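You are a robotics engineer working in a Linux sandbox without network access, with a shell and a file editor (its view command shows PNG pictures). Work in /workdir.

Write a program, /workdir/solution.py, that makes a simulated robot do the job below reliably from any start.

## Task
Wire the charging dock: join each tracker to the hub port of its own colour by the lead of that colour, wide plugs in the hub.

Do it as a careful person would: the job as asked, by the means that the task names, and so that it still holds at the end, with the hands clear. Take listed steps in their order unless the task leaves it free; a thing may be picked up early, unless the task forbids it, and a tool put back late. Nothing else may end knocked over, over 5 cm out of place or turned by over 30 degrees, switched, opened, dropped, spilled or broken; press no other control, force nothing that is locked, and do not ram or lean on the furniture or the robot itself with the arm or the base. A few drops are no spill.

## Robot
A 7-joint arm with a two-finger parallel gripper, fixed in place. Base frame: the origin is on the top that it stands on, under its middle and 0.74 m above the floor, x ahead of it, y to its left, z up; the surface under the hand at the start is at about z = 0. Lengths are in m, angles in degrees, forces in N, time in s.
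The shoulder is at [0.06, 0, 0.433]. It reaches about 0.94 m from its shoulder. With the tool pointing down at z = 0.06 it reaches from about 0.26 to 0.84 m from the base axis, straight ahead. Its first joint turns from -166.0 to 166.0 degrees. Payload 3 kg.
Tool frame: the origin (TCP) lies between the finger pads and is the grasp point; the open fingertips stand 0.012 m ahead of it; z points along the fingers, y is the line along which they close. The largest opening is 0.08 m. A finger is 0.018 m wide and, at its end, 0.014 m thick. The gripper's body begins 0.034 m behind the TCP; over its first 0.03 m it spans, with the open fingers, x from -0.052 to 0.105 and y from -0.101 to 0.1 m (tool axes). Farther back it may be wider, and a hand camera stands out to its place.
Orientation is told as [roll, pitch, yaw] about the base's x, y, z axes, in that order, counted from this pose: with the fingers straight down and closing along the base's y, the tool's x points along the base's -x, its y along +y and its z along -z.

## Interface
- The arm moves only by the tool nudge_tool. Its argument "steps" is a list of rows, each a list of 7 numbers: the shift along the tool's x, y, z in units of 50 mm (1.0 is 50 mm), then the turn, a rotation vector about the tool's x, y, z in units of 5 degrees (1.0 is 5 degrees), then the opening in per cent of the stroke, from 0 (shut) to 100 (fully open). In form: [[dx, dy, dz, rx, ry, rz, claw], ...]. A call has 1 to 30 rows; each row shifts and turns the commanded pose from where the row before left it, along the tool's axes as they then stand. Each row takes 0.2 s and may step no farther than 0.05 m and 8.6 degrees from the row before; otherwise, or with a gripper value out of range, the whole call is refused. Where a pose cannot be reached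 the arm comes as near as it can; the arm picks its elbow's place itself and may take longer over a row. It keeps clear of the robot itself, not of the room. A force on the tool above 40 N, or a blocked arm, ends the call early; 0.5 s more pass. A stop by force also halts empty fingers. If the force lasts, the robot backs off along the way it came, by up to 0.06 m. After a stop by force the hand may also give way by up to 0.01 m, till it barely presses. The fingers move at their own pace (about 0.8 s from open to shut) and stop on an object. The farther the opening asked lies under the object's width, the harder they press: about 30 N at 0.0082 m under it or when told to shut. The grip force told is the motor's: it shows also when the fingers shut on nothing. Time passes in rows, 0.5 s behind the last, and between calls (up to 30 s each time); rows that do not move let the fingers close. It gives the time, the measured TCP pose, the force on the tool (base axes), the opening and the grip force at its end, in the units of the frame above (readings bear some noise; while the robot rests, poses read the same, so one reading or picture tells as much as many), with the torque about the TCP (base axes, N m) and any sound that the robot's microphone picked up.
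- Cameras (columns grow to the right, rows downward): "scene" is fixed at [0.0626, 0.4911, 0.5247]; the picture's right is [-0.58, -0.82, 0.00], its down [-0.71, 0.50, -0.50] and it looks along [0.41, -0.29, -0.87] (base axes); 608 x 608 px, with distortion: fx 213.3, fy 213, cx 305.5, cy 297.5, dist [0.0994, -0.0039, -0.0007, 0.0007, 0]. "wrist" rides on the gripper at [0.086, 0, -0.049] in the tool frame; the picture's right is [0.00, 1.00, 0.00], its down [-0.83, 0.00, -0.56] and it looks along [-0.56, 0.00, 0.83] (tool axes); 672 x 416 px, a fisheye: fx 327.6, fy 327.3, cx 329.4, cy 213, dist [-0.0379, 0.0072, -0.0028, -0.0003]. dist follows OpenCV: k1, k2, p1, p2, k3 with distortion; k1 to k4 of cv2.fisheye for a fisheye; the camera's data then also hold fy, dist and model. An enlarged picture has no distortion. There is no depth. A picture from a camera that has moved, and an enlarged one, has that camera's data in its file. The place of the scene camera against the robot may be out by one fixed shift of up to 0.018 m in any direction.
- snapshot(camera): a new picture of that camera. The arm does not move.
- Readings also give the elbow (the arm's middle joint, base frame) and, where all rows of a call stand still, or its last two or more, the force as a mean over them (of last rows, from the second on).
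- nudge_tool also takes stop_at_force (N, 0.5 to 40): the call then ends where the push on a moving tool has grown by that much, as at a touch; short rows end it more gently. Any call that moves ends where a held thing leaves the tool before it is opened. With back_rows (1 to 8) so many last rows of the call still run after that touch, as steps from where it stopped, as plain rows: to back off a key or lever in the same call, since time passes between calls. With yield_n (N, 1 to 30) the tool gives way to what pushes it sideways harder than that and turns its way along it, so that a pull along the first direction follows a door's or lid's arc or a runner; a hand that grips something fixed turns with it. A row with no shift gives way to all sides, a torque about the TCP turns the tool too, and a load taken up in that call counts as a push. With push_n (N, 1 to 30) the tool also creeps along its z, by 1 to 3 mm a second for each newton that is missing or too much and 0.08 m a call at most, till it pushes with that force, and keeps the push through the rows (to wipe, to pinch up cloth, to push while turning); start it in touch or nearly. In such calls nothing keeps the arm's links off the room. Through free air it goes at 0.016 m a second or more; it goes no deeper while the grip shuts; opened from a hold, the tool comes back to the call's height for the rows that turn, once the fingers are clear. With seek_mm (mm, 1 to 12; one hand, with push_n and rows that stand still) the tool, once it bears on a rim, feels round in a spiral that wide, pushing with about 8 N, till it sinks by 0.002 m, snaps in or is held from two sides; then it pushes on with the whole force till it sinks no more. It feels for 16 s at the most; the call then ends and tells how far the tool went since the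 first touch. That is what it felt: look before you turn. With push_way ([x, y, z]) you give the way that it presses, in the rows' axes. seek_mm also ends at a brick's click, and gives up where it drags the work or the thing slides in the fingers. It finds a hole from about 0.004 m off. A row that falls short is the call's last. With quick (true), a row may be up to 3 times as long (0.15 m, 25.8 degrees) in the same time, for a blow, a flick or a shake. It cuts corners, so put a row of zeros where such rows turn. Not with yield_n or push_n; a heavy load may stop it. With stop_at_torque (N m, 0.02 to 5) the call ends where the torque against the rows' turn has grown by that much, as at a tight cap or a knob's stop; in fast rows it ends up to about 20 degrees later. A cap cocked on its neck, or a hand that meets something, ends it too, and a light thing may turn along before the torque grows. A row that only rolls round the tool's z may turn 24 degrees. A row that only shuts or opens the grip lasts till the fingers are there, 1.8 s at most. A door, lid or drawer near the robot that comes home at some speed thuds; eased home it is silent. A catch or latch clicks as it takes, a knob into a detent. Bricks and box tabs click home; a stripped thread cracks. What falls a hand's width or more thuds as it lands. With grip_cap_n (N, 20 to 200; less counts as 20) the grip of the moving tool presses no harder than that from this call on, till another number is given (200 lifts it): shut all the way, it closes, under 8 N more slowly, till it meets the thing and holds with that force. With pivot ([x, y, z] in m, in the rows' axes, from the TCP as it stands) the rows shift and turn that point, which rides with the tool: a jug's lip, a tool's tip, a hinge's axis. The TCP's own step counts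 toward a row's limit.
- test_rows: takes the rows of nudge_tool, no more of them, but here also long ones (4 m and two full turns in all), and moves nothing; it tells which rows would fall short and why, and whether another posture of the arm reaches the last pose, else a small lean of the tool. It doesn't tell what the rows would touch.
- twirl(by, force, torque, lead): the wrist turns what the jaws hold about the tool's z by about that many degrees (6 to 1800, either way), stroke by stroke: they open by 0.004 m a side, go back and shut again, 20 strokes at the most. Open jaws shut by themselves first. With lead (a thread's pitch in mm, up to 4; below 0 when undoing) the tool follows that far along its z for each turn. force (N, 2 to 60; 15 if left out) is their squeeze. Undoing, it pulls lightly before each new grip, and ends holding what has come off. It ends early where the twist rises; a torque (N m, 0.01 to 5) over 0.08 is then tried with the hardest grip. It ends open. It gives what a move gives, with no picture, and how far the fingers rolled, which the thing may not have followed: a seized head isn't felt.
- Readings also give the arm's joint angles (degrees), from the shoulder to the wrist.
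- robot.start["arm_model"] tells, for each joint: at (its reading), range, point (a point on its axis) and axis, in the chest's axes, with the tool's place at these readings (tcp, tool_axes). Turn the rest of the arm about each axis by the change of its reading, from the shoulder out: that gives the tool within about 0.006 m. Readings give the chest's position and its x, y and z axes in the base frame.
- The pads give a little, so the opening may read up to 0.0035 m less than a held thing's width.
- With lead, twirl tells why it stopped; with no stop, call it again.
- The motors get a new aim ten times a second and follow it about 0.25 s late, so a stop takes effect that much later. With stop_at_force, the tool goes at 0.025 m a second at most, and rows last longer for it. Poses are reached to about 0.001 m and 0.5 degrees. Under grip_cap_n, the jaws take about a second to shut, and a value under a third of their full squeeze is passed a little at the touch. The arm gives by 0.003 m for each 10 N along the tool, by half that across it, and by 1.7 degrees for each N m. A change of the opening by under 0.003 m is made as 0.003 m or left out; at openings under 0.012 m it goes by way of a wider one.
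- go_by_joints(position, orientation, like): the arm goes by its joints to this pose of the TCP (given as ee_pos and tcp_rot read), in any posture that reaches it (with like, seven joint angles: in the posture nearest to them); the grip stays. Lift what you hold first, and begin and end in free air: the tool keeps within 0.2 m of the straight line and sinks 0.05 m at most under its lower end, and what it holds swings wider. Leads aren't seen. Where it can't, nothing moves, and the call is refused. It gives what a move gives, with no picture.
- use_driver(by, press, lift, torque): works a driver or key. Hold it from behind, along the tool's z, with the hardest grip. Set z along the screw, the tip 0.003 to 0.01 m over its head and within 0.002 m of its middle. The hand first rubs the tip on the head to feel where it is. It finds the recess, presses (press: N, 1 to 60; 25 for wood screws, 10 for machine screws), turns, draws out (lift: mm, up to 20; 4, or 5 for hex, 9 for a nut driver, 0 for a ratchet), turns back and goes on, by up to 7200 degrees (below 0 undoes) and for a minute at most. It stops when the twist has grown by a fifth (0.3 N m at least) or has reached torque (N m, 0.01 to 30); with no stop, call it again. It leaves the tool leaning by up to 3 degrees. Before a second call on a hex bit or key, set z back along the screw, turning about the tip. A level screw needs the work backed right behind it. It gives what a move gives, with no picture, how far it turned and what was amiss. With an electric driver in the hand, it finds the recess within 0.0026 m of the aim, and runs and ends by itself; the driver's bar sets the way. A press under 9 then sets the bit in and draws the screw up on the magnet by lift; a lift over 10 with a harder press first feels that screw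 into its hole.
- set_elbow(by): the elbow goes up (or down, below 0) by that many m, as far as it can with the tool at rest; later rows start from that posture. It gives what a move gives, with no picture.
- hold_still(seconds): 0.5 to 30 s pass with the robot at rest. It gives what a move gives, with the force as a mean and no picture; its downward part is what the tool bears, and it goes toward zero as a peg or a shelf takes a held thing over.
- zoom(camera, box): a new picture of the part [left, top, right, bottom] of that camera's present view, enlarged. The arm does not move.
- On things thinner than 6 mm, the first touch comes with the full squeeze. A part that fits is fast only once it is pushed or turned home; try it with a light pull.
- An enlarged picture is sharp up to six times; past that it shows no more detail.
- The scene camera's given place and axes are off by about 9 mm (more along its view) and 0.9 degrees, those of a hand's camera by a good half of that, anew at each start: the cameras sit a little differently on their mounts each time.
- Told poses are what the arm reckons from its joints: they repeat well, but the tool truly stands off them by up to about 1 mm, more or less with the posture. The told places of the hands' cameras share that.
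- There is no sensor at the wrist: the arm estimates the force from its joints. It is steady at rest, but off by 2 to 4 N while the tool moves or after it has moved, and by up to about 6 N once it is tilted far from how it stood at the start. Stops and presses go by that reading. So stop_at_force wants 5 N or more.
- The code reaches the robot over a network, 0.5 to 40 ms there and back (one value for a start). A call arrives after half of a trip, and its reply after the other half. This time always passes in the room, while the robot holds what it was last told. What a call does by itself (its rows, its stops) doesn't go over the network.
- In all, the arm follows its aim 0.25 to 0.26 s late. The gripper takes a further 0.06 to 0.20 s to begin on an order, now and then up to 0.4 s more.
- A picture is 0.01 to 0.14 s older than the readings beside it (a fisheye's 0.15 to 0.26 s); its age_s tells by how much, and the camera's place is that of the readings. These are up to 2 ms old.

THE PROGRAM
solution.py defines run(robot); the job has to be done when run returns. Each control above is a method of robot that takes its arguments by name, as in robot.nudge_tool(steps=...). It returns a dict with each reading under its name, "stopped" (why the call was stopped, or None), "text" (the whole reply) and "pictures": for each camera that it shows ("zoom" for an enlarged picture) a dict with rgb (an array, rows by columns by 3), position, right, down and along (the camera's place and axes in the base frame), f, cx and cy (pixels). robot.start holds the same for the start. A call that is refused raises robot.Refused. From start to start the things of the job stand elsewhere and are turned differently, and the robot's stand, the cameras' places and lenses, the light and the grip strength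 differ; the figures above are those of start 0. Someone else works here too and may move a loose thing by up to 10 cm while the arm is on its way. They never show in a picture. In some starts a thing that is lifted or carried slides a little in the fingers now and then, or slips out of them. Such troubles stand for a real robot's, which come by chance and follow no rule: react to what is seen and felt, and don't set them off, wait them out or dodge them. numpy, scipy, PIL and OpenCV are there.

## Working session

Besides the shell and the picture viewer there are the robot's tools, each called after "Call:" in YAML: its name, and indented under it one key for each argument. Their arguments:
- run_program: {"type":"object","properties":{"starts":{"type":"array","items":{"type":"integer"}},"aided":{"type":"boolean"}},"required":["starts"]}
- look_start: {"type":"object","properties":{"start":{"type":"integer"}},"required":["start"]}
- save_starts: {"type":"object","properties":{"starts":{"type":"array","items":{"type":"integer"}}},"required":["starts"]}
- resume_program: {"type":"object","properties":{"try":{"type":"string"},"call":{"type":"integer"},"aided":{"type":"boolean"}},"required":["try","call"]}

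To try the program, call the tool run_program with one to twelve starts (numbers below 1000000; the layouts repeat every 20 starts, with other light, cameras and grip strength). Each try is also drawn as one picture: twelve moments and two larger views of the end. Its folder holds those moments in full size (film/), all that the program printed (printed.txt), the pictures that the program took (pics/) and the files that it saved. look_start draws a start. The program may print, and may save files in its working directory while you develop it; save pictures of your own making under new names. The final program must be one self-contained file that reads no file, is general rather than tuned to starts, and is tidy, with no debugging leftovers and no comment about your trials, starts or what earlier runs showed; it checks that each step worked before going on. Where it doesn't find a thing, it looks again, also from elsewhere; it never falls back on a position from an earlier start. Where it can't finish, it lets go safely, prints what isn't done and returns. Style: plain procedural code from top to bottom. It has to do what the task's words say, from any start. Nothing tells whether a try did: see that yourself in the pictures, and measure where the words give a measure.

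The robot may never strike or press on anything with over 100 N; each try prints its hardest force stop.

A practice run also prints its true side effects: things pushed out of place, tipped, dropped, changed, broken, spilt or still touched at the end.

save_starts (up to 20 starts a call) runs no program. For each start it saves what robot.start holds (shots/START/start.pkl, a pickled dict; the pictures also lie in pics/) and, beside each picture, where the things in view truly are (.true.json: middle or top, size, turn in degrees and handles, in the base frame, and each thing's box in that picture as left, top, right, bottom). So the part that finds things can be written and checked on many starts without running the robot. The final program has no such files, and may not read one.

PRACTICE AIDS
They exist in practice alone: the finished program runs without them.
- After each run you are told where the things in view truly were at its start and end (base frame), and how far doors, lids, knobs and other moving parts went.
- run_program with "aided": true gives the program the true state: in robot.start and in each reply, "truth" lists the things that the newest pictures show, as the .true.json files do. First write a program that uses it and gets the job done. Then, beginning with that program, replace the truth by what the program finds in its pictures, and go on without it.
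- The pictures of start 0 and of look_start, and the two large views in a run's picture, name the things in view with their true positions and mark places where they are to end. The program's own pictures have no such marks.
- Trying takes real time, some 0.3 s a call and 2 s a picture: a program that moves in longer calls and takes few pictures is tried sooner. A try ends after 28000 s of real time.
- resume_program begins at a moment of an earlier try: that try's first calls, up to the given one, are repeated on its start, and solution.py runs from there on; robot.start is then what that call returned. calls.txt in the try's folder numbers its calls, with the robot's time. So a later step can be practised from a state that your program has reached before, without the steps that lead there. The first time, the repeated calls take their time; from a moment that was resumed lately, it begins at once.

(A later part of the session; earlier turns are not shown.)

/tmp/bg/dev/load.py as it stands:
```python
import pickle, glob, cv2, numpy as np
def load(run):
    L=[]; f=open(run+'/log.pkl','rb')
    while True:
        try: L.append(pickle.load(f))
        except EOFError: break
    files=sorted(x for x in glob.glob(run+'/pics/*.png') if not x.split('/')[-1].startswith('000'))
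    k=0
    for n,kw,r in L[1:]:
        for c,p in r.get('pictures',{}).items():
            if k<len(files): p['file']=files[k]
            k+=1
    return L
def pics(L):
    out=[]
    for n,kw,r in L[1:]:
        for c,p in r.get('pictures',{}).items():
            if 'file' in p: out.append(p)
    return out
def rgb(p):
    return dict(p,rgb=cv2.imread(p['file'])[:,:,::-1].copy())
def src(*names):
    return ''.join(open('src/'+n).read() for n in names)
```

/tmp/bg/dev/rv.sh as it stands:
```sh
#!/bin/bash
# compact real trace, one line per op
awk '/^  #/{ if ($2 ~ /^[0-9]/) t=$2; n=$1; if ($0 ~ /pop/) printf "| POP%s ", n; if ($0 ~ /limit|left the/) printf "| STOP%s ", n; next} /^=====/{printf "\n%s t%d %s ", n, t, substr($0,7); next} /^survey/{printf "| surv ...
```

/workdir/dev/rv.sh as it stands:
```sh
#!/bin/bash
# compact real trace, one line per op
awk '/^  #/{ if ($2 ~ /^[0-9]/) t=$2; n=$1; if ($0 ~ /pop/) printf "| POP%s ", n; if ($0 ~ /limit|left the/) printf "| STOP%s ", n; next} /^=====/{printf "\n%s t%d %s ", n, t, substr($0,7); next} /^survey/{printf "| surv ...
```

Call:
run_program:
  starts: [100,102,109,114,115,116,117,118,107]
  aided: true

```text
start 100: the program ran to its end; ended at 437 s after 283 calls; force stops 0; side effects: none; picture: runs/022_start100/film.png
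truly, at the start (base frame, m): red lead middle [0.527, 0.468, 0.002]; wide red plug middle [0.518, 0.364, 0.005], turned 158.0 degrees; narrow red plug middle [0.463, 0.388, 0.005], turned 158.0 degrees; yellow lead middle [0.43, 0.399, 0.002]; wide yellow plug middle [0.417, 0.294, 0.005], turned 153.0 degrees; narrow yellow plug middle [0.364, 0.322, 0.005], turned 153.0 degrees; green lead middle [0.208, 0.436, 0.002]; wide green plug middle [0.264, 0.346, 0.005], turned -163.0 degrees; narrow green plug middle [0.205, 0.336, 0.005], turned -166.0 degrees; blue lead middle [0.127, 0.479, 0.002]; wide blue plug middle [0.142, 0.379, 0.005], turned 173.0 degrees; narrow blue plug middle [0.095, 0.383, 0.005], turned 172.0 degrees; white lead middle [0.001, 0.424, 0.002]; wide white plug middle [0.04, 0.328, 0.005], turned -175.0 degrees; narrow white plug middle [-0.02, 0.324, 0.005], turned -175.0 degrees; cooler middle [-0.158, 0.443, 0.053], turned 180.0 degrees
truly, at the end (base frame, m): red lead middle [0.318, 0.364, 0.02]; wide red plug middle [0.246, 0.284, 0.034], turned 180.0 degrees; narrow red plug middle [0.392, 0.286, 0.033], turned -176.0 degrees; yellow lead middle [0.368, 0.353, 0.018]; wide yellow plug middle [0.275, 0.285, 0.034], turned 179.0 degrees; narrow yellow plug middle [0.464, 0.286, 0.034], turned -177.0 degrees; green lead middle [0.134, 0.362, 0.019]; wide green plug middle [0.218, 0.285, 0.033], turned 177.0 degrees; narrow green plug middle [0.013, 0.286, 0.034], turned 179.0 degrees; blue lead middle [0.231, 0.357, 0.027]; wide blue plug middle [0.333, 0.285, 0.034], turned -179.0 degrees; narrow blue plug middle [0.157, 0.286, 0.034], turned -1.0 degrees; white lead middle [0.197, 0.365, 0.019]; wide white plug middle [0.304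, 0.284, 0.034], turned -180.0 degrees; narrow white plug middle [0.085, 0.286, 0.034], turned 180.0 degrees; cooler middle [-0.158, 0.443, 0.053], turned 180.0 degrees
All five leads are plugged in.
real s 2456 cpu 82.0

start 102: the program ran to its end; ended at 721 s after 429 calls; force stops 1, the hardest at 40 N; side effects: none; picture: runs/022_start102/film.png
truly, at the start (base frame, m): red lead middle [0.381, 0.537, 0.0]; wide red plug middle [0.411, 0.438, 0.005], turned -180.0 degrees; narrow red plug middle [0.351, 0.439, 0.005], turned -180.0 degrees; yellow lead middle [0.427, 0.411, 0.004]; wide yellow plug middle [0.441, 0.309, 0.005], turned 171.0 degrees; narrow yellow plug middle [0.382, 0.319, 0.005], turned 171.0 degrees; green lead middle [0.283, 0.427, 0.002]; wide green plug middle [0.25, 0.329, 0.005], turned 145.0 degrees; narrow green plug middle [0.202, 0.364, 0.005], turned 145.0 degrees; blue lead middle [0.11, 0.455, 0.002]; wide blue plug middle [0.143, 0.356, 0.005], turned -179.0 degrees; narrow blue plug middle [0.083, 0.356, 0.005], turned -179.0 degrees; white lead middle [0.012, 0.473, 0.002]; wide white plug middle [0.046, 0.375, 0.005], turned -178.0 degrees; narrow white plug middle [-0.014, 0.374, 0.005], turned -178.0 degrees
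truly, at the end (base frame, m): red lead middle [0.343, 0.372, 0.012]; wide red plug middle [0.247, 0.285, 0.033], turned 176.0 degrees; narrow red plug middle [0.361, 0.388, 0.008], turned -156.0 degrees; yellow lead middle [0.378, 0.358, 0.018]; wide yellow plug middle [0.275, 0.285, 0.034], turned -180.0 degrees; narrow yellow plug middle [0.464, 0.287, 0.033], turned 4.0 degrees; green lead middle [0.121, 0.37, 0.017]; wide green plug middle [0.217, 0.285, 0.034], turned -179.0 degrees; narrow green plug middle [0.015, 0.286, 0.033], turned 174.0 degrees; blue lead middle [0.24, 0.373, 0.017]; wide blue plug middle [0.333, 0.285, 0.033], turned -179.0 degrees; narrow blue plug middle [0.157, 0.286, 0.034], turned 180.0 degrees; white lead middle [0.195, 0.367, 0.022]; wide white plug middle [0.304, 0.285, 0.034], turned -180.0 degrees; narrow white plug middle [0.085, 0.286, 0.034], turned 180.0 degrees; cooler middle [-0.159, 0.443, 0.053], turned -180.0 degrees
Not done: these plugs are not in their ports: narrow red
real s 4334 cpu 123.5

start 109: the program ran to its end; ended at 616 s after 381 calls; force stops 3, the hardest at 46 N; side effects: none; picture: runs/022_start109/film.png
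truly, at the start (base frame, m): red lead middle [0.472, 0.412, 0.002]; wide red plug middle [0.493, 0.309, 0.005], turned 175.0 degrees; narrow red plug middle [0.433, 0.316, 0.005], turned 175.0 degrees; yellow lead middle [0.378, 0.413, 0.002]; wide yellow plug middle [0.389, 0.309, 0.005], turned 169.0 degrees; narrow yellow plug middle [0.33, 0.322, 0.005], turned 169.0 degrees; green lead middle [0.236, 0.419, 0.003]; wide green plug middle [0.28, 0.328, 0.005], turned -174.0 degrees; narrow green plug middle [0.226, 0.314, 0.005], turned -172.0 degrees; blue lead middle [0.224, 0.353, 0.002]; wide blue plug middle [0.212, 0.248, 0.005], turned 154.0 degrees; narrow blue plug middle [0.158, 0.277, 0.005], turned 160.0 degrees; white lead middle [-0.046, 0.357, 0.002]; wide white plug middle [0.034, 0.29, 0.005], turned -147.0 degrees; narrow white plug middle [-0.017, 0.258, 0.005], turned -147.0 degrees
truly, at the end (base frame, m): red lead middle [0.32, 0.314, 0.02]; wide red plug middle [0.247, 0.235, 0.034], turned 177.0 degrees; narrow red plug middle [0.392, 0.236, 0.034], turned -177.0 degrees; yellow lead middle [0.37, 0.303, 0.019]; wide yellow plug middle [0.276, 0.235, 0.034], turned 178.0 degrees; narrow yellow plug middle [0.464, 0.236, 0.034], turned -178.0 degrees; green lead middle [0.12, 0.319, 0.017]; wide green plug middle [0.215, 0.237, 0.034], turned -173.0 degrees; narrow green plug middle [0.013, 0.236, 0.033], turned 180.0 degrees; blue lead middle [0.246, 0.325, 0.017]; wide blue plug middle [0.332, 0.235, 0.034], turned -177.0 degrees; narrow blue plug middle [0.158, 0.236, 0.034], turned 175.0 degrees; white lead middle [0.196, 0.317, 0.022]; wide white plug middle [0.304, 0.234, 0.034], turned -180.0 degrees; narrow white plug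 middle [0.086, 0.236, 0.034], turned 179.0 degrees; cooler middle [-0.158, 0.393, 0.053], turned 180.0 degrees
All five leads are plugged in.
real s 3314 cpu 108.8

start 114: the program ran to its end; ended at 729 s after 456 calls; force stops 1, the hardest at 40 N; side effects: yellow lead is still touched; picture: runs/022_start114/film.png
truly, at the start (base frame, m): red lead middle [0.543, 0.496, 0.003]; wide red plug middle [0.57, 0.395, 0.005], turned 178.0 degrees; narrow red plug middle [0.51, 0.399, 0.005], turned 178.0 degrees; yellow lead middle [0.508, 0.408, 0.002]; wide yellow plug middle [0.529, 0.306, 0.005], turned 175.0 degrees; narrow yellow plug middle [0.469, 0.313, 0.005], turned 175.0 degrees; green lead middle [0.336, 0.452, 0.002]; wide green plug middle [0.366, 0.352, 0.005], turned 180.0 degrees; narrow green plug middle [0.306, 0.353, 0.005], turned 180.0 degrees; blue lead middle [0.26, 0.431, 0.002]; wide blue plug middle [0.27, 0.327, 0.005], turned 169.0 degrees; narrow blue plug middle [0.212, 0.34, 0.005], turned 169.0 degrees; white lead middle [0.046, 0.461, 0.002]; wide white plug middle [0.128, 0.398, 0.005], turned -144.0 degrees; narrow white plug middle [0.079, 0.364, 0.005], turned -144.0 degrees
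truly, at the end (base frame, m): red lead middle [0.408, 0.357, 0.072]; wide red plug middle [0.346, 0.285, 0.034], turned 179.0 degrees; narrow red plug middle [0.492, 0.286, 0.034], turned -176.0 degrees; yellow lead middle [0.386, 0.386, 0.114]; wide yellow plug middle [0.375, 0.285, 0.034], turned -179.0 degrees; narrow yellow plug middle [0.349, 0.389, 0.154], turned 113.0 degrees; green lead middle [0.219, 0.37, 0.021]; wide green plug middle [0.317, 0.285, 0.034], turned -179.0 degrees; narrow green plug middle [0.113, 0.286, 0.034], turned 180.0 degrees; blue lead middle [0.329, 0.367, 0.04]; wide blue plug middle [0.433, 0.285, 0.034], turned -179.0 degrees; narrow blue plug middle [0.257, 0.286, 0.034], turned -179.0 degrees; white lead middle [0.298, 0.363, 0.033]; wide white plug middle [0.404, 0.284, 0.034], turned -180.0 degrees; narrow white plug middle [0.186, 0.286, 0.034], turned 178.0 degrees; cooler middle [-0.058, 0.443, 0.053], turned 180.0 degrees
Not done: these plugs are not in their ports: narrow yellow
real s 4683 cpu 108.9

start 115: the program ran to its end; ended at 370 s after 262 calls; force stops 0; side effects: none; picture: runs/022_start115/film.png
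truly, at the start (base frame, m): red lead middle [0.517, 0.436, 0.002]; wide red plug middle [0.568, 0.345, 0.005], turned -167.0 degrees; narrow red plug middle [0.509, 0.333, 0.005], turned -167.0 degrees; yellow lead middle [0.411, 0.396, 0.002]; wide yellow plug middle [0.465, 0.307, 0.005], turned -164.0 degrees; narrow yellow plug middle [0.407, 0.292, 0.005], turned -166.0 degrees; green lead middle [0.331, 0.413, 0.002]; wide green plug middle [0.344, 0.309, 0.005], turned 167.0 degrees; narrow green plug middle [0.285, 0.322, 0.005], turned 169.0 degrees; blue lead middle [0.193, 0.42, 0.002]; wide blue plug middle [0.233, 0.324, 0.005], turned -175.0 degrees; narrow blue plug middle [0.173, 0.319, 0.005], turned -175.0 degrees; white lead middle [0.116, 0.479, 0.002]; wide white plug middle [0.1, 0.376, 0.005], turned 154.0 degrees; narrow white plug middle [0.046, 0.403, 0.005], turned 154.0 degrees; cooler middle [-0.108, 0.443, 0.053], turned 180.0 degrees
truly, at the end (base frame, m): red lead middle [0.371, 0.363, 0.02]; wide red plug middle [0.296, 0.284, 0.034], turned 180.0 degrees; narrow red plug middle [0.443, 0.286, 0.034], turned -180.0 degrees; yellow lead middle [0.419, 0.352, 0.019]; wide yellow plug middle [0.325, 0.285, 0.034], turned 180.0 degrees; narrow yellow plug middle [0.515, 0.286, 0.034], turned -179.0 degrees; green lead middle [0.17, 0.37, 0.017]; wide green plug middle [0.267, 0.285, 0.034], turned -179.0 degrees; narrow green plug middle [0.064, 0.286, 0.034], turned 175.0 degrees; blue lead middle [0.292, 0.373, 0.017]; wide blue plug middle [0.383, 0.284, 0.034], turned -180.0 degrees; narrow blue plug middle [0.207, 0.286, 0.034], turned 180.0 degrees; white lead middle [0.247, 0.368, 0.022]; wide white plug middle [0.354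, 0.285, 0.033], turned -179.0 degrees; narrow white plug middle [0.136, 0.287, 0.034], turned 178.0 degrees; cooler middle [-0.108, 0.443, 0.053], turned 180.0 degrees
All five leads are plugged in.
real s 1884 cpu 64.7

start 116: the program ran to its end; ended at 715 s after 458 calls; force stops 0; side effects: none; picture: runs/022_start116/film.png
truly, at the start (base frame, m): red lead middle [0.571, 0.475, 0.002]; wide red plug middle [0.604, 0.376, 0.005], turned -179.0 degrees; narrow red plug middle [0.544, 0.376, 0.005], turned -179.0 degrees; yellow lead middle [0.498, 0.401, 0.002]; wide yellow plug middle [0.51, 0.298, 0.005], turned 170.0 degrees; narrow yellow plug middle [0.451, 0.309, 0.005], turned 170.0 degrees; green lead middle [0.354, 0.394, 0.002]; wide green plug middle [0.381, 0.294, 0.005], turned 179.0 degrees; narrow green plug middle [0.321, 0.296, 0.005], turned 179.0 degrees; blue lead middle [0.276, 0.395, 0.002]; wide blue plug middle [0.285, 0.292, 0.005], turned 168.0 degrees; narrow blue plug middle [0.227, 0.305, 0.005], turned 168.0 degrees; white lead middle [0.046, 0.445, 0.002]; wide white plug middle [0.11, 0.363, 0.005], turned -159.0 degrees; narrow white plug middle [0.054, 0.342, 0.005], turned -159.0 degrees
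truly, at the end (base frame, m): red lead middle [0.42, 0.363, 0.019]; wide red plug middle [0.346, 0.284, 0.034], turned 180.0 degrees; narrow red plug middle [0.492, 0.286, 0.034], turned -178.0 degrees; yellow lead middle [0.468, 0.353, 0.019]; wide yellow plug middle [0.375, 0.284, 0.034], turned 180.0 degrees; narrow yellow plug middle [0.564, 0.286, 0.034], turned -178.0 degrees; green lead middle [0.216, 0.369, 0.016]; wide green plug middle [0.316, 0.285, 0.034], turned -178.0 degrees; narrow green plug middle [0.113, 0.286, 0.034], turned 179.0 degrees; blue lead middle [0.269, 0.414, 0.014]; wide blue plug middle [0.373, 0.416, 0.012], turned -142.0 degrees; narrow blue plug middle [0.257, 0.286, 0.034], turned -180.0 degrees; white lead middle [0.297, 0.368, 0.02]; wide white plug middle [0.404, 0.285, 0.034], turned -179.0 degrees; narrow white plug middle [0.187, 0.286, 0.034], turned 175.0 degrees; cooler middle [-0.058, 0.443, 0.053], turned 180.0 degrees
Not done: these plugs are not in their ports: wide blue
real s 4070 cpu 111.3

start 117: the program ran to its end; ended at 486 s after 297 calls; force stops 2, the hardest at 40 N; side effects: none; picture: runs/022_start117/film.png
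truly, at the start (base frame, m): red lead middle [0.522, 0.473, 0.003]; wide red plug middle [0.595, 0.4, 0.005], turned -151.0 degrees; narrow red plug middle [0.542, 0.371, 0.005], turned -153.0 degrees; yellow lead middle [0.486, 0.473, 0.003]; wide yellow plug middle [0.489, 0.362, 0.005], turned 172.0 degrees; narrow yellow plug middle [0.436, 0.391, 0.005], turned 170.0 degrees; green lead middle [0.328, 0.407, 0.002]; wide green plug middle [0.375, 0.314, 0.005], turned -170.0 degrees; narrow green plug middle [0.316, 0.305, 0.005], turned -170.0 degrees; blue lead middle [0.238, 0.43, 0.002]; wide blue plug middle [0.268, 0.33, 0.005], turned 180.0 degrees; narrow blue plug middle [0.208, 0.332, 0.005], turned 180.0 degrees; white lead middle [0.141, 0.42, 0.002]; wide white plug middle [0.136, 0.316, 0.005], turned 161.0 degrees; narrow white plug middle [0.08, 0.337, 0.005], turned 161.0 degrees; cooler middle [-0.058, 0.443, 0.053], turned 180.0 degrees
truly, at the end (base frame, m): red lead middle [0.423, 0.362, 0.022]; wide red plug middle [0.346, 0.285, 0.034], turned 179.0 degrees; narrow red plug middle [0.493, 0.286, 0.034], turned -180.0 degrees; yellow lead middle [0.467, 0.352, 0.019]; wide yellow plug middle [0.376, 0.285, 0.034], turned 178.0 degrees; narrow yellow plug middle [0.564, 0.286, 0.034], turned -176.0 degrees; green lead middle [0.221, 0.37, 0.016]; wide green plug middle [0.317, 0.285, 0.034], turned -179.0 degrees; narrow green plug middle [0.114, 0.286, 0.034], turned 177.0 degrees; blue lead middle [0.34, 0.373, 0.018]; wide blue plug middle [0.433, 0.285, 0.034], turned -180.0 degrees; narrow blue plug middle [0.257, 0.286, 0.034], turned 180.0 degrees; white lead middle [0.29, 0.363, 0.03]; wide white plug middle [0.404, 0.285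, 0.034], turned 1.0 degrees; narrow white plug middle [0.185, 0.286, 0.033], turned 180.0 degrees; cooler middle [-0.058, 0.443, 0.053], turned 180.0 degrees
All five leads are plugged in.
real s 2737 cpu 81.2

start 118: the program ran to its end; ended at 547 s after 385 calls; force stops 0; side effects: none; picture: runs/022_start118/film.png
truly, at the start (base frame, m): red lead middle [0.468, 0.53, 0.001]; wide red plug middle [0.504, 0.432, 0.005], turned -177.0 degrees; narrow red plug middle [0.444, 0.431, 0.005], turned -177.0 degrees; yellow lead middle [0.518, 0.409, 0.004]; wide yellow plug middle [0.5, 0.308, 0.005], turned 152.0 degrees; narrow yellow plug middle [0.448, 0.336, 0.005], turned 152.0 degrees; green lead middle [0.299, 0.459, 0.002]; wide green plug middle [0.367, 0.38, 0.005], turned -155.0 degrees; narrow green plug middle [0.312, 0.358, 0.005], turned -157.0 degrees; blue lead middle [0.226, 0.482, 0.003]; wide blue plug middle [0.253, 0.38, 0.005], turned -179.0 degrees; narrow blue plug middle [0.207, 0.387, 0.005], turned -176.0 degrees; white lead middle [0.138, 0.481, 0.002]; wide white plug middle [0.148, 0.376, 0.005], turned 174.0 degrees; narrow white plug middle [0.091, 0.392, 0.005], turned 166.0 degrees
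truly, at the end (base frame, m): red lead middle [0.42, 0.363, 0.02]; wide red plug middle [0.346, 0.285, 0.034], turned 179.0 degrees; narrow red plug middle [0.493, 0.286, 0.034], turned -180.0 degrees; yellow lead middle [0.483, 0.366, 0.018]; wide yellow plug middle [0.375, 0.285, 0.034], turned 179.0 degrees; narrow yellow plug middle [0.565, 0.286, 0.034], turned 0.0 degrees; green lead middle [0.223, 0.368, 0.017]; wide green plug middle [0.317, 0.284, 0.034], turned 180.0 degrees; narrow green plug middle [0.113, 0.286, 0.034], turned -180.0 degrees; blue lead middle [0.336, 0.373, 0.018]; wide blue plug middle [0.432, 0.285, 0.033], turned -178.0 degrees; narrow blue plug middle [0.258, 0.287, 0.033], turned 179.0 degrees; white lead middle [0.295, 0.367, 0.021]; wide white plug middle [0.404, 0.285, 0.034], turned -179.0 degrees; narrow white plug middle [0.185, 0.286, 0.034], turned 180.0 degrees; cooler middle [-0.058, 0.443, 0.053], turned 180.0 degrees
All five leads are plugged in.
real s 2765 cpu 89.0

start 107: the program ran to its end; ended at 346 s after 228 calls; force stops 0; side effects: none; picture: runs/022_start107/film.png
truly, at the start (base frame, m): red lead middle [0.495, 0.405, 0.002]; wide red plug middle [0.571, 0.344, 0.005], turned -152.0 degrees; narrow red plug middle [0.526, 0.301, 0.005], turned -147.0 degrees; yellow lead middle [0.453, 0.427, 0.004]; wide yellow plug middle [0.484, 0.326, 0.005], turned -178.0 degrees; narrow yellow plug middle [0.424, 0.329, 0.005], turned 179.0 degrees; green lead middle [0.354, 0.448, 0.002]; wide green plug middle [0.382, 0.348, 0.005], turned 179.0 degrees; narrow green plug middle [0.322, 0.35, 0.005], turned 179.0 degrees; blue lead middle [0.214, 0.466, 0.002]; wide blue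 plug middle [0.273, 0.38, 0.005], turned -163.0 degrees; narrow blue plug middle [0.215, 0.363, 0.005], turned -163.0 degrees; white lead middle [0.17, 0.402, 0.002]; wide white plug middle [0.203, 0.297, 0.005], turned 165.0 degrees; narrow white plug middle [0.145, 0.314, 0.005], turned 165.0 degrees; cooler middle [-0.058, 0.443, 0.053], turned 180.0 degrees
truly, at the end (base frame, m): red lead middle [0.423, 0.361, 0.018]; wide red plug middle [0.346, 0.284, 0.034], turned 180.0 degrees; narrow red plug middle [0.493, 0.286, 0.034], turned -178.0 degrees; yellow lead middle [0.47, 0.354, 0.019]; wide yellow plug middle [0.375, 0.285, 0.034], turned 179.0 degrees; narrow yellow plug middle [0.564, 0.286, 0.034], turned -178.0 degrees; green lead middle [0.216, 0.369, 0.018]; wide green plug middle [0.317, 0.284, 0.034], turned -180.0 degrees; narrow green plug middle [0.113, 0.286, 0.034], turned 179.0 degrees; blue lead middle [0.348, 0.373, 0.016]; wide blue plug middle [0.433, 0.285, 0.034], turned -179.0 degrees; narrow blue plug middle [0.257, 0.286, 0.034], turned 180.0 degrees; white lead middle [0.289, 0.365, 0.021]; wide white plug middle [0.404, 0.285, 0.034], turned -179.0 degrees; narrow white plug middle [0.185, 0.286, 0.033], turned 180.0 degrees; cooler middle [-0.058, 0.443, 0.053], turned 180.0 degrees
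All five leads are plugged in.
real s 1742 cpu 57.6
```

```bash
cd /workdir; cat /tmp/s22.log; cat dev/rs.sh; dev/rs.sh runs/022_start102 150
```

```text
0 OK   ops 16 pops 0 t 325 hard 10 cpu 210
1 OK   ops 13 pops 0 t 295 hard 0 cpu 213
3 OK   ops 17 pops 0 t 353 hard 0 cpu 227
2 OK   ops 25 pops 0 t 517 hard 12 cpu 341
#!/bin/bash
# shorter real trace
dev/rv.sh $1 2000 | sed -E 's/\| in hand (wide|narrow) ([0-9.]+) \[[^]]*\] ([0-9.]+) \[[^ ]+ [^ ]+ [^ ]+ [^ ]+ ([^]]*)\]/| ih \2 \3 p\4/g; s/seek snap ([-0-9.]+) \[[^]]*\]/SNAP/g; s/stopped in row [0-9]+: the force on the tool changed[^[]*\[[^]]*\]/stop/g; s/\| seat [a-z]+ [a-z]+ ([0-9.]+) \[[^ ]+ ([^ ]+) [^ ]+ ([^ ]+) [^]]*\]/| s \1 \2 \3/g; s/^\| calibration.*//' | cut -c1-${2:-330}

#22 t29 green narrow 0.96 [-72.6 92.5] -35 -0.53 | grip body at 0 tilt 25 open 18 price 0.05 | ih 0.94 0.94 p-36.2 | press True True 0.0115 [0.3, 9.5,
#37 t52 green wide 0.93 [-42.1 55.8] 52 0.35 | grip body at 0 tilt 14 roll -8 open 22 price 0.24 | ih 0.82 0.86 p-68.9 | press False True 0.0149 [-0.9
#56 t87 red wide 0.92 [136.7 167.4] 0 0.45 | grip collar at -23 tilt 7 open 22 run-in 23 out [-0. 53.] price 2.86 | take failed 3.8 
#62 t97 red wide 0.91 [136.2 167.2] 0 0.49 | grip cord at -28 tilt 7 open 12 out [0. 60.] price 3.79 | arch 0.95 [0. 0. 3.] | put down [145. 120.] 0 
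#77 t122 red wide 0.91 [140.2 123.2] -9 0.46 | grip collar at -23 tilt 7 open 12 run-in -1 price 0.63 | ih 0.74 0.98 p-155.5 | ih 0.37 0.7 p-179.2 | S
#95 t161 red narrow 0.9 [12.3 202.5] -139 -0.34 | grip body at 0 tilt 14 open 18 price 0.00 | ih 0.78 0.86 p8.3 | press False True 0.0115 [0.3, 16.7, 
#116 t201 yellow wide 0.9 [165.9 38.2] -9 0.48 | grip collar at -23 tilt 7 open 12 run-in -2 price 0.50 | ih 0.92 0.93 p-20.2 | ih 0.63 0.65 p29.2 | p
#133 t226 yellow narrow 0.75 [95.4 45.5] 16 True -0.18 | grip cord at -100 tilt 7 turn 13 open 12 out [-20. 56.] price 5.23 | arch 0.94 [1. -2. 7.] | 
#141 t239 yellow narrow 0.74 [96.5 50.4] 11 True -0.33 | grip any at 0 tilt 7 turn 14 roll -8 open 21 price 8.08 | put down [145. 100.] 34 | POP#147 |
#166 t278 yellow narrow 0.74 [129.5 71.8] 49 True -0.16 | grip rolling at -1 tilt 2 roll -16 open 13 price 1.55 | ih 0.47 0.8 p-196.5 | SNAP | s 0.52 
#181 t304 red narrow 0.78 [169. 16.8] 19 True -0.32 | grip any at -24 tilt 30 open 12 out [0. 7.] price 3.66 | put down [190. 100.] 52 
#193 t321 red narrow 0.77 [192.5 95.2] 49 -0.24 | grip body at 0 tilt 14 open 18 price 0.13 | put down [160. 145.] 52 | STOP#200 
#204 t339 red narrow 0.74 [167.8 144.6] 74 -0.11 | grip body at 0 tilt 25 turn 10 open 22 price 0.23 | take failed 0.4 0.0136 
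#212 t354 red narrow 0.74 [167.8 145.4] 76 -0.13 | grip body at 0 tilt 14 turn -10 open 22 price 1.17 | put down [70. 170.] 17 
#223 t372 red narrow 0.47 [86.8 165.8] 4 0.05 | grip body at -5 tilt 14 turn -10 open 22 out [-2. 27.] price 3.01 | ih 0.42 0.62 p-203.4 | seek 4.1 [0
#251 t423 blue wide 0.95 [-132.2 84.8] 1 0.46 | grip body at 0 tilt 14 open 22 price 0.00 | ih 0.87 0.88 p-31.1 | press True True 0.0149 [0.3, 10.5, -
#269 t450 blue narrow 0.92 [-193. 48.3] -57 -0.31 | grip body at 0 tilt 25 turn 10 roll 8 open 22 price 0.41 | ih 0.82 0.93 p-11.8 | press False True 
#288 t479 white wide 0.83 [-228.9 103.8] 1 0.19 | grip collar at -23 tilt 7 open 12 run-in -2 out [-1. 28.] price 0.50 | ih 0.99 1.01 p-26.2 | ih 0.83
#308 t512 white narrow 0.84 [-219.7 112.1] -68 -0.32 | grip body at -3 tilt 25 open 18 run-in 34 price 3.65 | ih 1.03 1.0 p-176. | press False True 0.
#328 t544 red narrow 0.48 [106. 28.7] -110 True -0.05 | grip any at 0 tilt 7 turn -180 roll -11 open 15 out [10. 11.] price 10.60 | take failed 8.4 0.
#336 t557 red narrow 0.0 [99.1 1.7] -49 0.0 | grip cord at -104 tilt 7 turn 55 open 12 out [0. 25.] price 16.74 | arch 0.97 [-8. 5. 19.] | take failed
#346 t574 red narrow 0.66 [118.7 30.6] 43 -0.16 | grip body at -3 tilt 7 turn -19 roll -11 open 27 run-in 14 price 3.59 | ih 0.5 0.87 p-318.6 | put do
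#360 t598 red narrow 0.55 [101.5 99.3] 21 -0.03 | grip body at -3 tilt 25 open 18 run-in 24 out [-12. 30.] price 4.73 | ih 0.27 0.47 p-158.7 | put dow
#377 t622 red narrow 0.48 [114. 85.2] 22 -0.17 | grip any at 20 tilt 7 open 18 price 3.51 | put down [70. 120.] 17 
#388 t640 red narrow 0.44 [90.5 113.2] -63 0.03 | grip body at -2 tilt 35 open 18 run-in 14 out [29. 15.] price 15.35 | take failed 10.4 
#394 t652 red narrow 0.0 [75.1 171.9] -148 0.0 | grip cord at -96 tilt 7 open 18 out [28. -53.] price 24.33 refused 6 | arch 0.97 [-10. -1. 25.] | tak
#404 t671 red narrow 0.47 [90.5 112.3] -64 0.05 | grip collar at -23 tilt 7 open 18 run-in 35 out [48. 24.] price 18.39 | take failed 11.0 
#410 t683 red narrow 0.0 [78. 171.1] -152 0.0 | grip cord at -96 tilt 20 turn 4 open 18 out [24. -55.] price 24.55 refused 2 | arch 0.96 [-10. -1. 21.
#420 t703 red narrow 0.5 [87. 114.4] -84 -0.07 | grip body at -5 tilt 14 open 18 run-in 34 out [35. 3.] price 13.53 | take failed 3.4 0.0 | Not done: 
```

View /workdir/runs/022_start102/film.png

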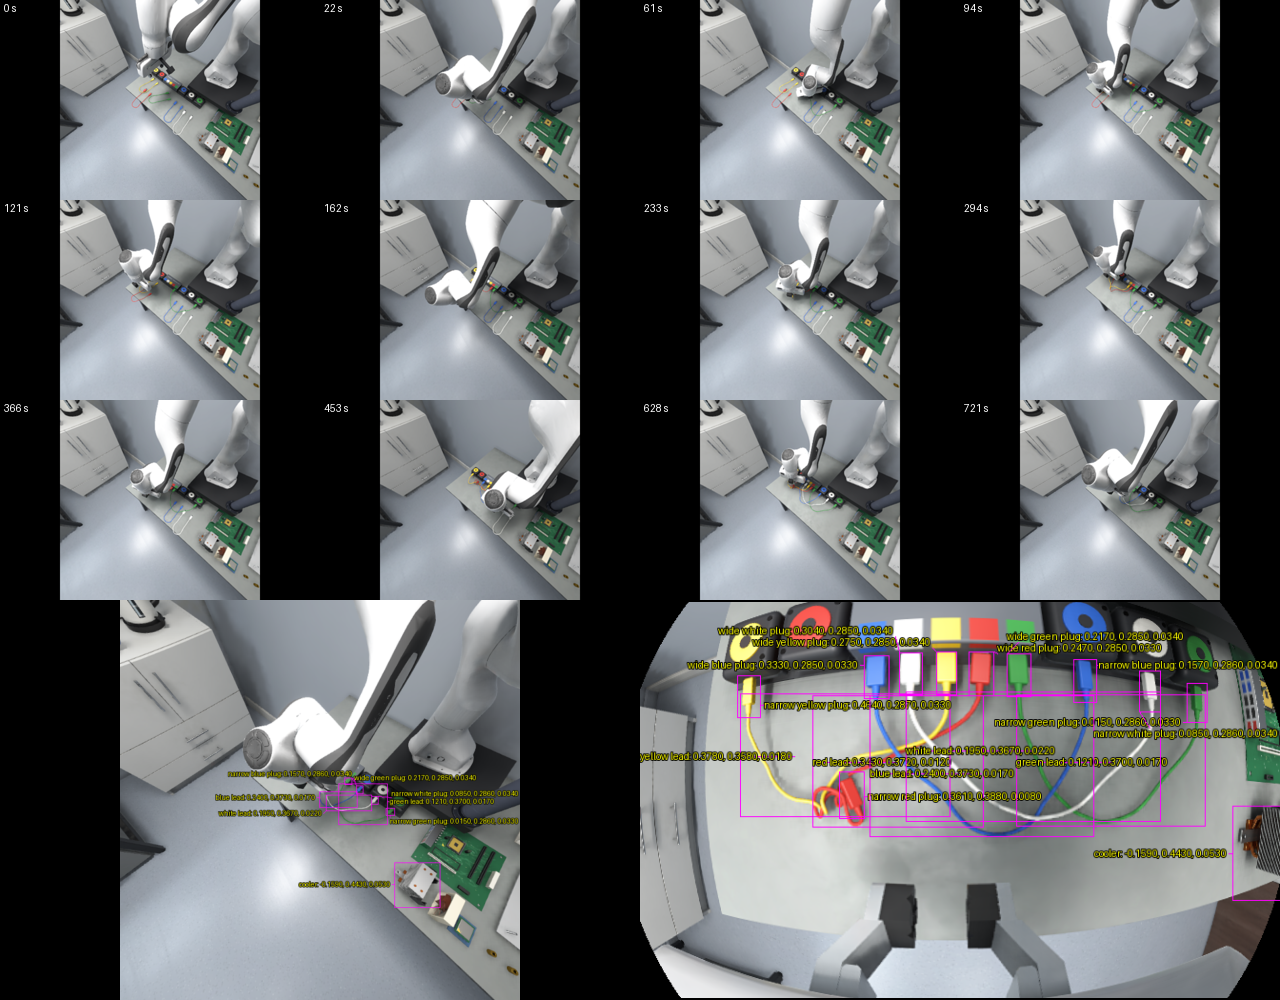

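```bash
cd /workdir && dev/rs.sh runs/022_start102 420 | sed -n 3,16p; cat dev/mont.py
```

```text
#37 t52 green wide 0.93 [-42.1 55.8] 52 0.35 | grip body at 0 tilt 14 roll -8 open 22 price 0.24 | ih 0.82 0.86 p-68.9 | press False True 0.0149 [-0.9, 22.5, -2.1] | short 6.9 | ih 0.89 0.93 p-63.1 | SNAP | s 0.85 -2. 2. 
#56 t87 red wide 0.92 [136.7 167.4] 0 0.45 | grip collar at -23 tilt 7 open 22 run-in 23 out [-0. 53.] price 2.86 | take failed 3.8 
#62 t97 red wide 0.91 [136.2 167.2] 0 0.49 | grip cord at -28 tilt 7 open 12 out [0. 60.] price 3.79 | arch 0.95 [0. 0. 3.] | put down [145. 120.] 0 
#77 t122 red wide 0.91 [140.2 123.2] -9 0.46 | grip collar at -23 tilt 7 open 12 run-in -1 price 0.63 | ih 0.74 0.98 p-155.5 | ih 0.37 0.7 p-179.2 | SNAP | s 0.69 -0.6 -26.9 
#95 t161 red narrow 0.9 [12.3 202.5] -139 -0.34 | grip body at 0 tilt 14 open 18 price 0.00 | ih 0.78 0.86 p8.3 | press False True 0.0115 [0.3, 16.7, -4.1] | short 4.1 | ih 0.78 0.85 p55. | SNAP | s 0.58 0.2 3.8 
#116 t201 yellow wide 0.9 [165.9 38.2] -9 0.48 | grip collar at -23 tilt 7 open 12 run-in -2 price 0.50 | ih 0.92 0.93 p-20.2 | ih 0.63 0.65 p29.2 | press True True 0.004 [1.2, 28.2, -3.3] | s 0.55 -0.1 -29.3 
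#133 t226 yellow narrow 0.75 [95.4 45.5] 16 True -0.18 | grip cord at -100 tilt 7 turn 13 open 12 out [-20. 56.] price 5.23 | arch 0.94 [1. -2. 7.] | take failed 5.9 
#141 t239 yellow narrow 0.74 [96.5 50.4] 11 True -0.33 | grip any at 0 tilt 7 turn 14 roll -8 open 21 price 8.08 | put down [145. 100.] 34 | POP#147 | s 0.74 5.8 -197.2 | s 0.81 -1.1 0.5 | s 0.73 -0.4 -60.7 | s 0.66 0.4 -14.4 | s 0.8 -0.8 -76.7 | s 0.71 6.4 -48.7 | survey 
#166 t278 yellow narrow 0.74 [129.5 71.8] 49 True -0.16 | grip rolling at -1 tilt 2 roll -16 open 13 price 1.55 | ih 0.47 0.8 p-196.5 | SNAP | s 0.52 2. 32.5 
#181 t304 red narrow 0.78 [169. 16.8] 19 True -0.32 | grip any at -24 tilt 30 open 12 out [0. 7.] price 3.66 | put down [190. 100.] 52 
#193 t321 red narrow 0.77 [192.5 95.2] 49 -0.24 | grip body at 0 tilt 14 open 18 price 0.13 | put down [160. 145.] 52 | STOP#200 
#204 t339 red narrow 0.74 [167.8 144.6] 74 -0.11 | grip body at 0 tilt 25 turn 10 open 22 price 0.23 | take failed 0.4 0.0136 
#212 t354 red narrow 0.74 [167.8 145.4] 76 -0.13 | grip body at 0 tilt 14 turn -10 open 22 price 1.17 | put down [70. 170.] 17 
#223 t372 red narrow 0.47 [86.8 165.8] 4 0.05 | grip body at -5 tilt 14 turn -10 open 22 out [-2. 27.] price 3.01 | ih 0.42 0.62 p-203.4 | seek 4.1 [0.0005, -0.0018, -0.0044] | press False True 0.0118 [1.7, 19.5, -13.3] | short 3.9 | ih 0.7 0.76 p139.2 | SNAP | POP#241 | s 0.17 2. 81.3 | s 0.64 0.4 55.4 | s 0.8 -1.2 5. | s 0.74 -0.3 -71.9 | s 0.66 0.3 -12.8 | s 0.82 -0.4 -79.1 
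import sys; sys.path.insert(0,'dev')
from load import *
run=sys.argv[1]; L=load(run)
ims=[]
for a in sys.argv[2:]:
    n=int(a)
    while not any('file' in p for p in L[n][2].get('pictures',{}).values()) or L[n][0] not in('zoom','snapshot'): n+=1
    p=list(L[n][2]['pictures'].values())[0]
    im=cv2.imread(p['file']); s=600/im.shape[0]; im=cv2.resize(im,(600,600),interpolation=cv2.INTER_AREA)
    cv2.putText(im,'#%d'%n,(5,22),0,0.8,(0,0,255),2); ims.append(im)
c=min(3,len(ims))
while len(ims)%c: ims.append(0*ims[0])
cv2.imwrite('/tmp/m.png',np.vstack([np.hstack(ims[i:i+c]) for i in range(0,len(ims),c)]))
```

```bash
cd /workdir && for s in 114 116; do echo == $s; dev/rs.sh runs/022_start$s 330; done
```

```text
== 114

#22 t29 green narrow 0.97 [-69.4 80.9] -1 -0.41 | grip body at 0 tilt 25 open 18 price 0.05 | ih 0.89 0.9 p-10.9 | press False True 0.0114 [1.7, 13.8, -4.4] | short 2.4 | press True True 0.0042 [-2.0, 29.1, -1.6] | s 0.71 -2. -17.4 
#41 t56 green wide 0.93 [-29.6 78.1] 59 0.31 | grip body at 0 tilt 14 roll -8 open 22 price 0.24 | ih 0.89 0.89 p-6.6 | press True True 0.015 [0.9, 12.6, -6.1] | s 0.9 -1.1 7.6 
#56 t79 yellow wide 0.91 [153.9 37.2] -5 0.45 | grip body at 0 tilt 14 open 22 price 0.00 | ih 0.88 0.88 p4.6 | press False True 0.015 [0.8, 15.5, -3.5] | short 3.6 | press True True 0.0044 [-1.5, 29.7, -1.3] | s 0.6 0.3 -27.5 
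#76 t108 yellow narrow 0.75 [78.8 36.] 4 True -0.3 | grip any at 0 tilt 7 open 15 price 3.07 | put down [145. 100.] 34 
#87 t125 yellow narrow 0.41 [124.5 107.5] 65 True 0.31 | grip rolling at -1 tilt 2 roll -16 open 13 price 0.50 | take failed 1.8 0.0046 
#96 t143 yellow narrow 0.0 [172.3 71.7] 70 0.0 | grip cord at -128 tilt 7 turn -4 open 12 out [-53. 28.] price 4.10 | arch 0.93 [0. -0. 1.] | put down [190. 60.] 52 
#113 t171 yellow narrow 0.76 [164. 90.6] 65 -0.25 | grip body at 0 tilt 25 turn -10 open 22 price 0.21 | ih 0.52 0.92 p-95.9 | seek 2.3 [0.0013, -0.0027, 0.0023] | press False True 0.0116 [2.1, 10.2, -4.7] | short 2.8 | press True True 0.0055 [1.2, 23.3, -0.4] | s 0.52 1.4 40.2 
#133 t207 blue wide 0.96 [-105.1 56.5] -11 0.44 | grip body at 0 tilt 14 open 22 price 0.00 | ih 0.87 0.87 p8.1 | press False True 0.015 [0.2, 16.9, -4.0] | short 4.8 | press True True 0.005 [-0.6, 26.6, -1.2] | s 0.75 -0.5 6.7 
#155 t238 blue narrow 0.92 [-193.1 30.4] -53 -0.31 | grip body at 0 tilt 14 roll 11 open 18 price 0.33 | ih 0.77 0.84 p-120.4 | press False True 0.0111 [-0.4, 16.8, -3.1] | short 3.4 | ih 0.86 0.85 p-25.1 | SNAP | s 0.54 -1.4 10.4 
#174 t271 red narrow 0.65 [110.8 81.7] 6 -0.21 | grip any at 20 tilt 7 turn -14 open 24 price 3.64 | put down [130. 170.] 0 | POP#180 | s 0.0 -1.8 23.8 | s 0.59 -0.4 -0.6 | s 0.78 -0.9 -5.2 | s 0.86 -0.6 -6.9 | s 0.63 1. -98.4 | s 0.73 -1.6 -7.9 | s 0.0 -1.8 23.8 
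#193 t298 red narrow 0.46 [119.1 154.5] -8 -0.07 | grip collar at -23 tilt 7 open 12 run-in -2 out [5. 38.] price 0.50 | take failed 3.5 0.0 
#202 t310 yellow narrow 0.7 [100.6 245.] 166 True -0.15 | grip cord at -108 tilt 7 turn -27 open 12 out [-5. -60.] price 5.22 refused 2 | arch 0.94 [0. -0. 3.] | take failed 0.2 0.0 
#212 t329 red narrow 0.78 [141.6 146.7] 103 -0.41 | grip body at -3 tilt 25 open 18 run-in 34 out [-32. -7.] price 2.07 | take failed 0.1 0.0015 
#221 t345 red narrow 0.75 [141.9 146.4] 102 -0.4 | grip body at -3 tilt 14 turn 10 open 22 run-in 24 out [-33. -7.] price 3.21 | put down [70. 145.] -17 
#234 t370 red narrow 0.66 [75.2 168.6] 41 -0.18 | grip body at -3 tilt 25 open 18 run-in 34 out [-20. 23.] price 3.17 | put down [115. 100.] 0 
#247 t391 red narrow 0.71 [133.6 115.4] 36 True -0.55 | grip any at 10 tilt 7 open 15 price 3.41 | put down [70. 145.] -34 
#260 t410 red wide 0.94 [205.7 92.6] 5 0.44 | grip collar at -23 tilt 7 open 12 run-in -2 price 0.50 | STOP#263 | ih 0.9 0.9 p-9. | ih 0.63 0.66 p42.6 | press True True 0.0043 [1.2, 28.0, -3.5] | s 0.64 -1.3 7. 
#277 t437 white wide 0.8 [-246.6 126.7] 35 0.29 | grip collar at -23 tilt 7 open 12 run-in -2 price 0.50 | ih 0.97 0.87 p-82.5 | ih 0.81 0.87 p-250.5 | press True True 0.0041 [0.5, 31.8, -3.0] | s 0.98 -0.7 -1.4 
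#296 t466 white narrow 0.79 [-222.6 81.3] -69 -0.34 | grip cord at -36 tilt 7 turn 4 open 12 out [56. 22.] price 3.91 | arch 0.89 [0. 0. 1.] | put down [-170. 60.] -52 
#311 t490 white narrow 0.78 [-164.6 54.3] -66 -0.2 | grip body at 0 tilt 14 roll 11 open 18 price 0.33 | ih 0.99 0.96 p-176.3 | press False True 0.0112 [-1.6, 17.4, -1.9] | short 3.2 | press True False 0.0047 [-1.1, 0.7, -0.5] | s 0.97 -1.3 -38.2 
#329 t518 red narrow 0.7 [90.5 146.7] 15 -0.3 | grip body at 0 tilt 14 open 18 price 0.33 | put down [100. 100.] 17 
#340 t535 red narrow 0.69 [98.6 105.6] 8 -0.41 | grip body at 0 tilt 14 open 18 price 0.01 | put down [70. 170.] 17 
#351 t553 red narrow 0.78 [72.8 171.] 20 -0.34 | grip body at 0 tilt 25 turn -10 open 22 price 0.28 | put down [85. 120.] 17 
#362 t569 red narrow 0.83 [89.1 135.8] -17 -0.33 | grip body at 0 tilt 7 open 18 price 0.19 | put down [130. 120.] 34 
#373 t588 red narrow 0.74 [129.4 122.3] 12 True -0.22 | grip rolling at -1 tilt 2 roll -16 open 13 price 2.13 | ih 0.46 0.55 p-335.6 | put down [100. 100.] 17 | survey 
#393 t621 red narrow 0.78 [109.4 105.7] 0 -0.31 | grip body at 0 tilt 14 open 18 price 0.27 | put down [70. 100.] 17 
#404 t638 red narrow 0.76 [70.2 89.3] 8 True -0.28 | grip any at 10 tilt 7 open 15 price 3.46 | put down [85. 145.] 17 
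#415 t655 red narrow 0.77 [87.8 144.1] 12 True -0.17 | grip rolling at -1 tilt 2 roll 16 open 13 price 1.11 | ih 0.6 0.75 p-18.9 | press True 0.0114 [1.2, 8.9, -0.1] | short 0.5 | press True True 0.0045 [1.2, 25.6, -1.0] | s 0.6 0.1 -2.7 | s 0.64 0.5 -24. | s 0.6 -0.6 -6.1 | s 0.78 -1.2 1.9 | s 0.86 -0.8 3.7 | s 0.66 -0.6 -8.2 |
#441 t695 yellow narrow 0.0 [49.7 266.9] -162 0.0 | grip cord at -100 tilt 20 turn 18 open 18 out [18. -57.] price 5.51 refused 3 | arch 0.92 [-0. -2. 7.] | put down [145. 80.] 52 | Not done: these plugs are not in their ports: narrow yellow 

== 116

#22 t27 green narrow 0.98 [-54.1 23.9] -1 -0.48 | grip body at 0 tilt 25 open 18 out [0. 1.] price 0.05 | ih 0.88 0.93 p-38.6 | press False True 0.0116 [-3.4, 13.0, -5.4] | short 2.6 | press True True 0.004 [-3.5, 28.4, 0.7] | s 0.79 -2. -12.6 
#44 t57 green wide 0.99 [-35.2 38.] 51 0.3 | grip body at 0 tilt 14 roll -11 open 22 price 0.33 | ih 0.68 0.81 p-105.5 | SNAP | s 0.92 -1.3 -1.9 
#58 t84 yellow wide 0.95 [135.1 28.] -10 0.48 | grip body at 0 tilt 14 open 22 price 0.00 | ih 0.88 0.88 p13. | press False True 0.015 [-2.0, 16.5, -2.5] | short 4.7 | press True True 0.004 [-3.3, 28.8, 0.9] | s 0.81 -0.7 9.5 
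#78 t113 yellow narrow 0.9 [70.5 37.2] 42 -0.38 | grip body at 0 tilt 14 roll -11 open 18 price 0.33 | ih 0.74 0.79 p-33.5 | press False True 0.0112 [-0.6, 15.4, -2.8] | short 4.7 | ih 0.87 0.84 p-50.6 | SNAP | s 0.6 1.3 -26.1 
#98 t152 blue wide 0.98 [-89.6 19.7] -12 0.34 | grip any at -24 tilt 30 open 12 out [0. 7.] price 3.66 | put down [-35. 120.] 17 
#110 t170 blue wide 0.73 [-26.8 125.9] 47 0.18 | grip body at 0 tilt 14 open 22 price 0.00 | take failed 0.7 0.0168 
#118 t183 blue wide 0.72 [-26.9 125.8] 47 0.18 | grip collar at -23 tilt 7 open 12 run-in -2 price 0.57 | ih 0.5 0.71 p-384.9 | ih 0.19 0.55 p-248.2 | put down [10. 145.] 34 
#133 t206 blue wide 0.77 [11.2 144.3] 35 0.2 | grip body at 0 tilt 25 turn 10 open 26 price 0.23 | take failed -0.0 0.0184 
#141 t219 blue wide 0.8 [12.7 144.3] 44 0.21 | grip collar at -23 tilt 7 open 22 run-in 12 price 1.10 | ih 0.39 0.78 p-307.3 | ih 0.17 0.51 p-268.6 | put down [55. 170.] 52 
#155 t241 blue wide 0.77 [55.8 170.3] 52 0.2 | grip body at 0 tilt 14 open 22 price 0.01 | take failed -0.0 0.0176 
#163 t255 blue narrow 0.89 [-143.5 17.5] -20 -0.38 | grip body at 0 tilt 25 turn 10 roll 4 open 22 out [0. 6.] price 0.29 | ih 0.85 0.91 p-55.1 | press False True 0.0116 [-3.7, 15.5, -6.5] | short 3.1 | press True True 0.0048 [-4.1, 31.1, 2.7] | s 0.66 -1.5 -6.7 
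#183 t283 red narrow 0.95 [169. 104.1] 2 -0.47 | grip body at 0 tilt 14 open 18 price 0.00 | ih 0.86 0.84 p-76.6 | press True True 0.0114 [-3.6, 9.7, 0.5] | s 0.71 -0.1 -0.1 
#198 t303 red wide 0.97 [226.9 100.8] 33 0.33 | grip collar at -23 tilt 7 open 12 run-in -2 price 0.50 | ih 0.86 0.86 p-59.9 | press True True 0.0036 [-3.4, 25.6, -1.3] | s 0.78 -1.8 5.2 
#215 t331 white wide 0.79 [-264.4 91.5] 21 0.36 | grip collar at -23 tilt 7 open 12 run-in -2 out [-3. 7.] price 0.56 | ih 1.01 1.02 p26.6 | ih 0.78 0.85 p-314.2 | press True True 0.0044 [-0.3, 26.4, -2.5] | s 0.95 -0.9 -1.4 
#235 t362 white narrow 0.8 [-227.5 105.9] -66 -0.23 | grip body at -3 tilt 14 turn 10 open 22 run-in 13 price 4.91 | take failed 3.2 
#241 t373 white narrow 0.78 [-225.8 109.2] -69 -0.32 | grip cord at -28 tilt 7 open 12 out [57. 19.] price 4.93 | arch 0.95 [-0. -0. 5.] | put down [-170. 80.] -52 
#256 t399 white narrow 0.9 [-168.7 80.7] -51 -0.28 | grip body at 0 tilt 14 roll 4 open 18 price 0.15 | ih 0.84 1.09 p-277.5 | put down [-140. 60.] -17 
#269 t418 white narrow 0.87 [-139.4 59.1] -28 -0.37 | grip body at -3 tilt 25 turn 10 roll 8 open 22 run-in 34 price 1.22 | ih 0.91 1.07 p-188.1 | press False True 0.0116 [-3.2, 22.4, -1.8] | short 6.1 | ih 0.9 0.92 p-107.5 | SNAP | s 0.98 -1.1 6.3 
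#289 t454 blue wide 0.0 [66.5 164.] 47 0.0 | grip cord at -15 tilt 7 turn 9 open 12 out [-45. 40.] price 3.68 | arch 0.96 [-7. -6. 23.] | put down [-20. 145.] 17 
#304 t477 blue wide 0.77 [-26.8 159.1] 20 0.25 | grip collar at -23 tilt 7 open 22 run-in 36 price 1.18 | ih 0.41 0.8 p-394.5 | put down [10. 170.] 34 
#319 t501 blue wide 0.8 [11.9 171.6] 36 0.22 | grip collar at -23 tilt 7 open 22 run-in 36 price 1.04 | take failed -0.0 0.0172 
#328 t516 blue wide 0.8 [12.7 171.8] 37 0.3 | grip collar at -23 tilt 7 open 12 run-in -2 price 2.83 | ih 0.4 0.74 p-328.4 | put down [-20. 145.] 17 
#342 t535 blue wide 0.79 [-19.6 144.7] 15 0.21 | grip collar at -23 tilt 7 open 22 run-in 12 price 0.99 | ih 0.39 0.8 p-372.5 | put down [10. 170.] 34 
#357 t557 blue wide 0.8 [11.9 170.5] 35 0.21 | grip collar at -24 tilt 7 turn 8 open 15 run-in -2 price 0.79 | ih 0.44 0.75 p-317.7 | put down [-20. 145.] 17 
#371 t578 blue wide 0.79 [-17.8 146.1] 23 0.22 | grip collar at -23 tilt 7 open 22 run-in 24 price 0.90 | ih 0.44 0.82 p-458.9 | put down [10. 170.] 34 
#386 t603 blue wide 0.79 [13.5 169.4] 40 0.22 | grip collar at -24 tilt 7 turn 8 open 25 run-in 12 price 1.30 | ih 0.4 0.84 p-443.4 | put down [-20. 145.] 17 
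#400 t624 blue wide 0.78 [-19.2 142.8] 15 0.41 | grip collar at -23 tilt 7 open 12 run-in -2 price 1.07 | ih 0.38 0.83 p-380.5 | put down [10. 170.] 34 
#415 t648 blue wide 0.8 [12.1 170.6] 39 0.22 | grip collar at -23 tilt 7 open 12 run-in -2 price 0.59 | ih 0.4 0.77 p-320. | put down [-20. 145.] 17 
#429 t669 blue wide 0.78 [-18.6 144.6] 17 0.21 | grip collar at -24 tilt 7 turn 8 open 25 run-in 24 price 1.79 | ih 0.38 0.79 p-429.7 | put down [10. 170.] 34 | STOP#440 
#444 t693 blue wide 0.76 [23.9 177.8] 37 0.17 | grip collar at -24 tilt 7 turn -8 open 25 run-in 36 price 1.66 | ih 0.44 0.81 p-392. | put down [-5. 145.] 17 | Not done: these plugs are not in their ports: wide blue 
```

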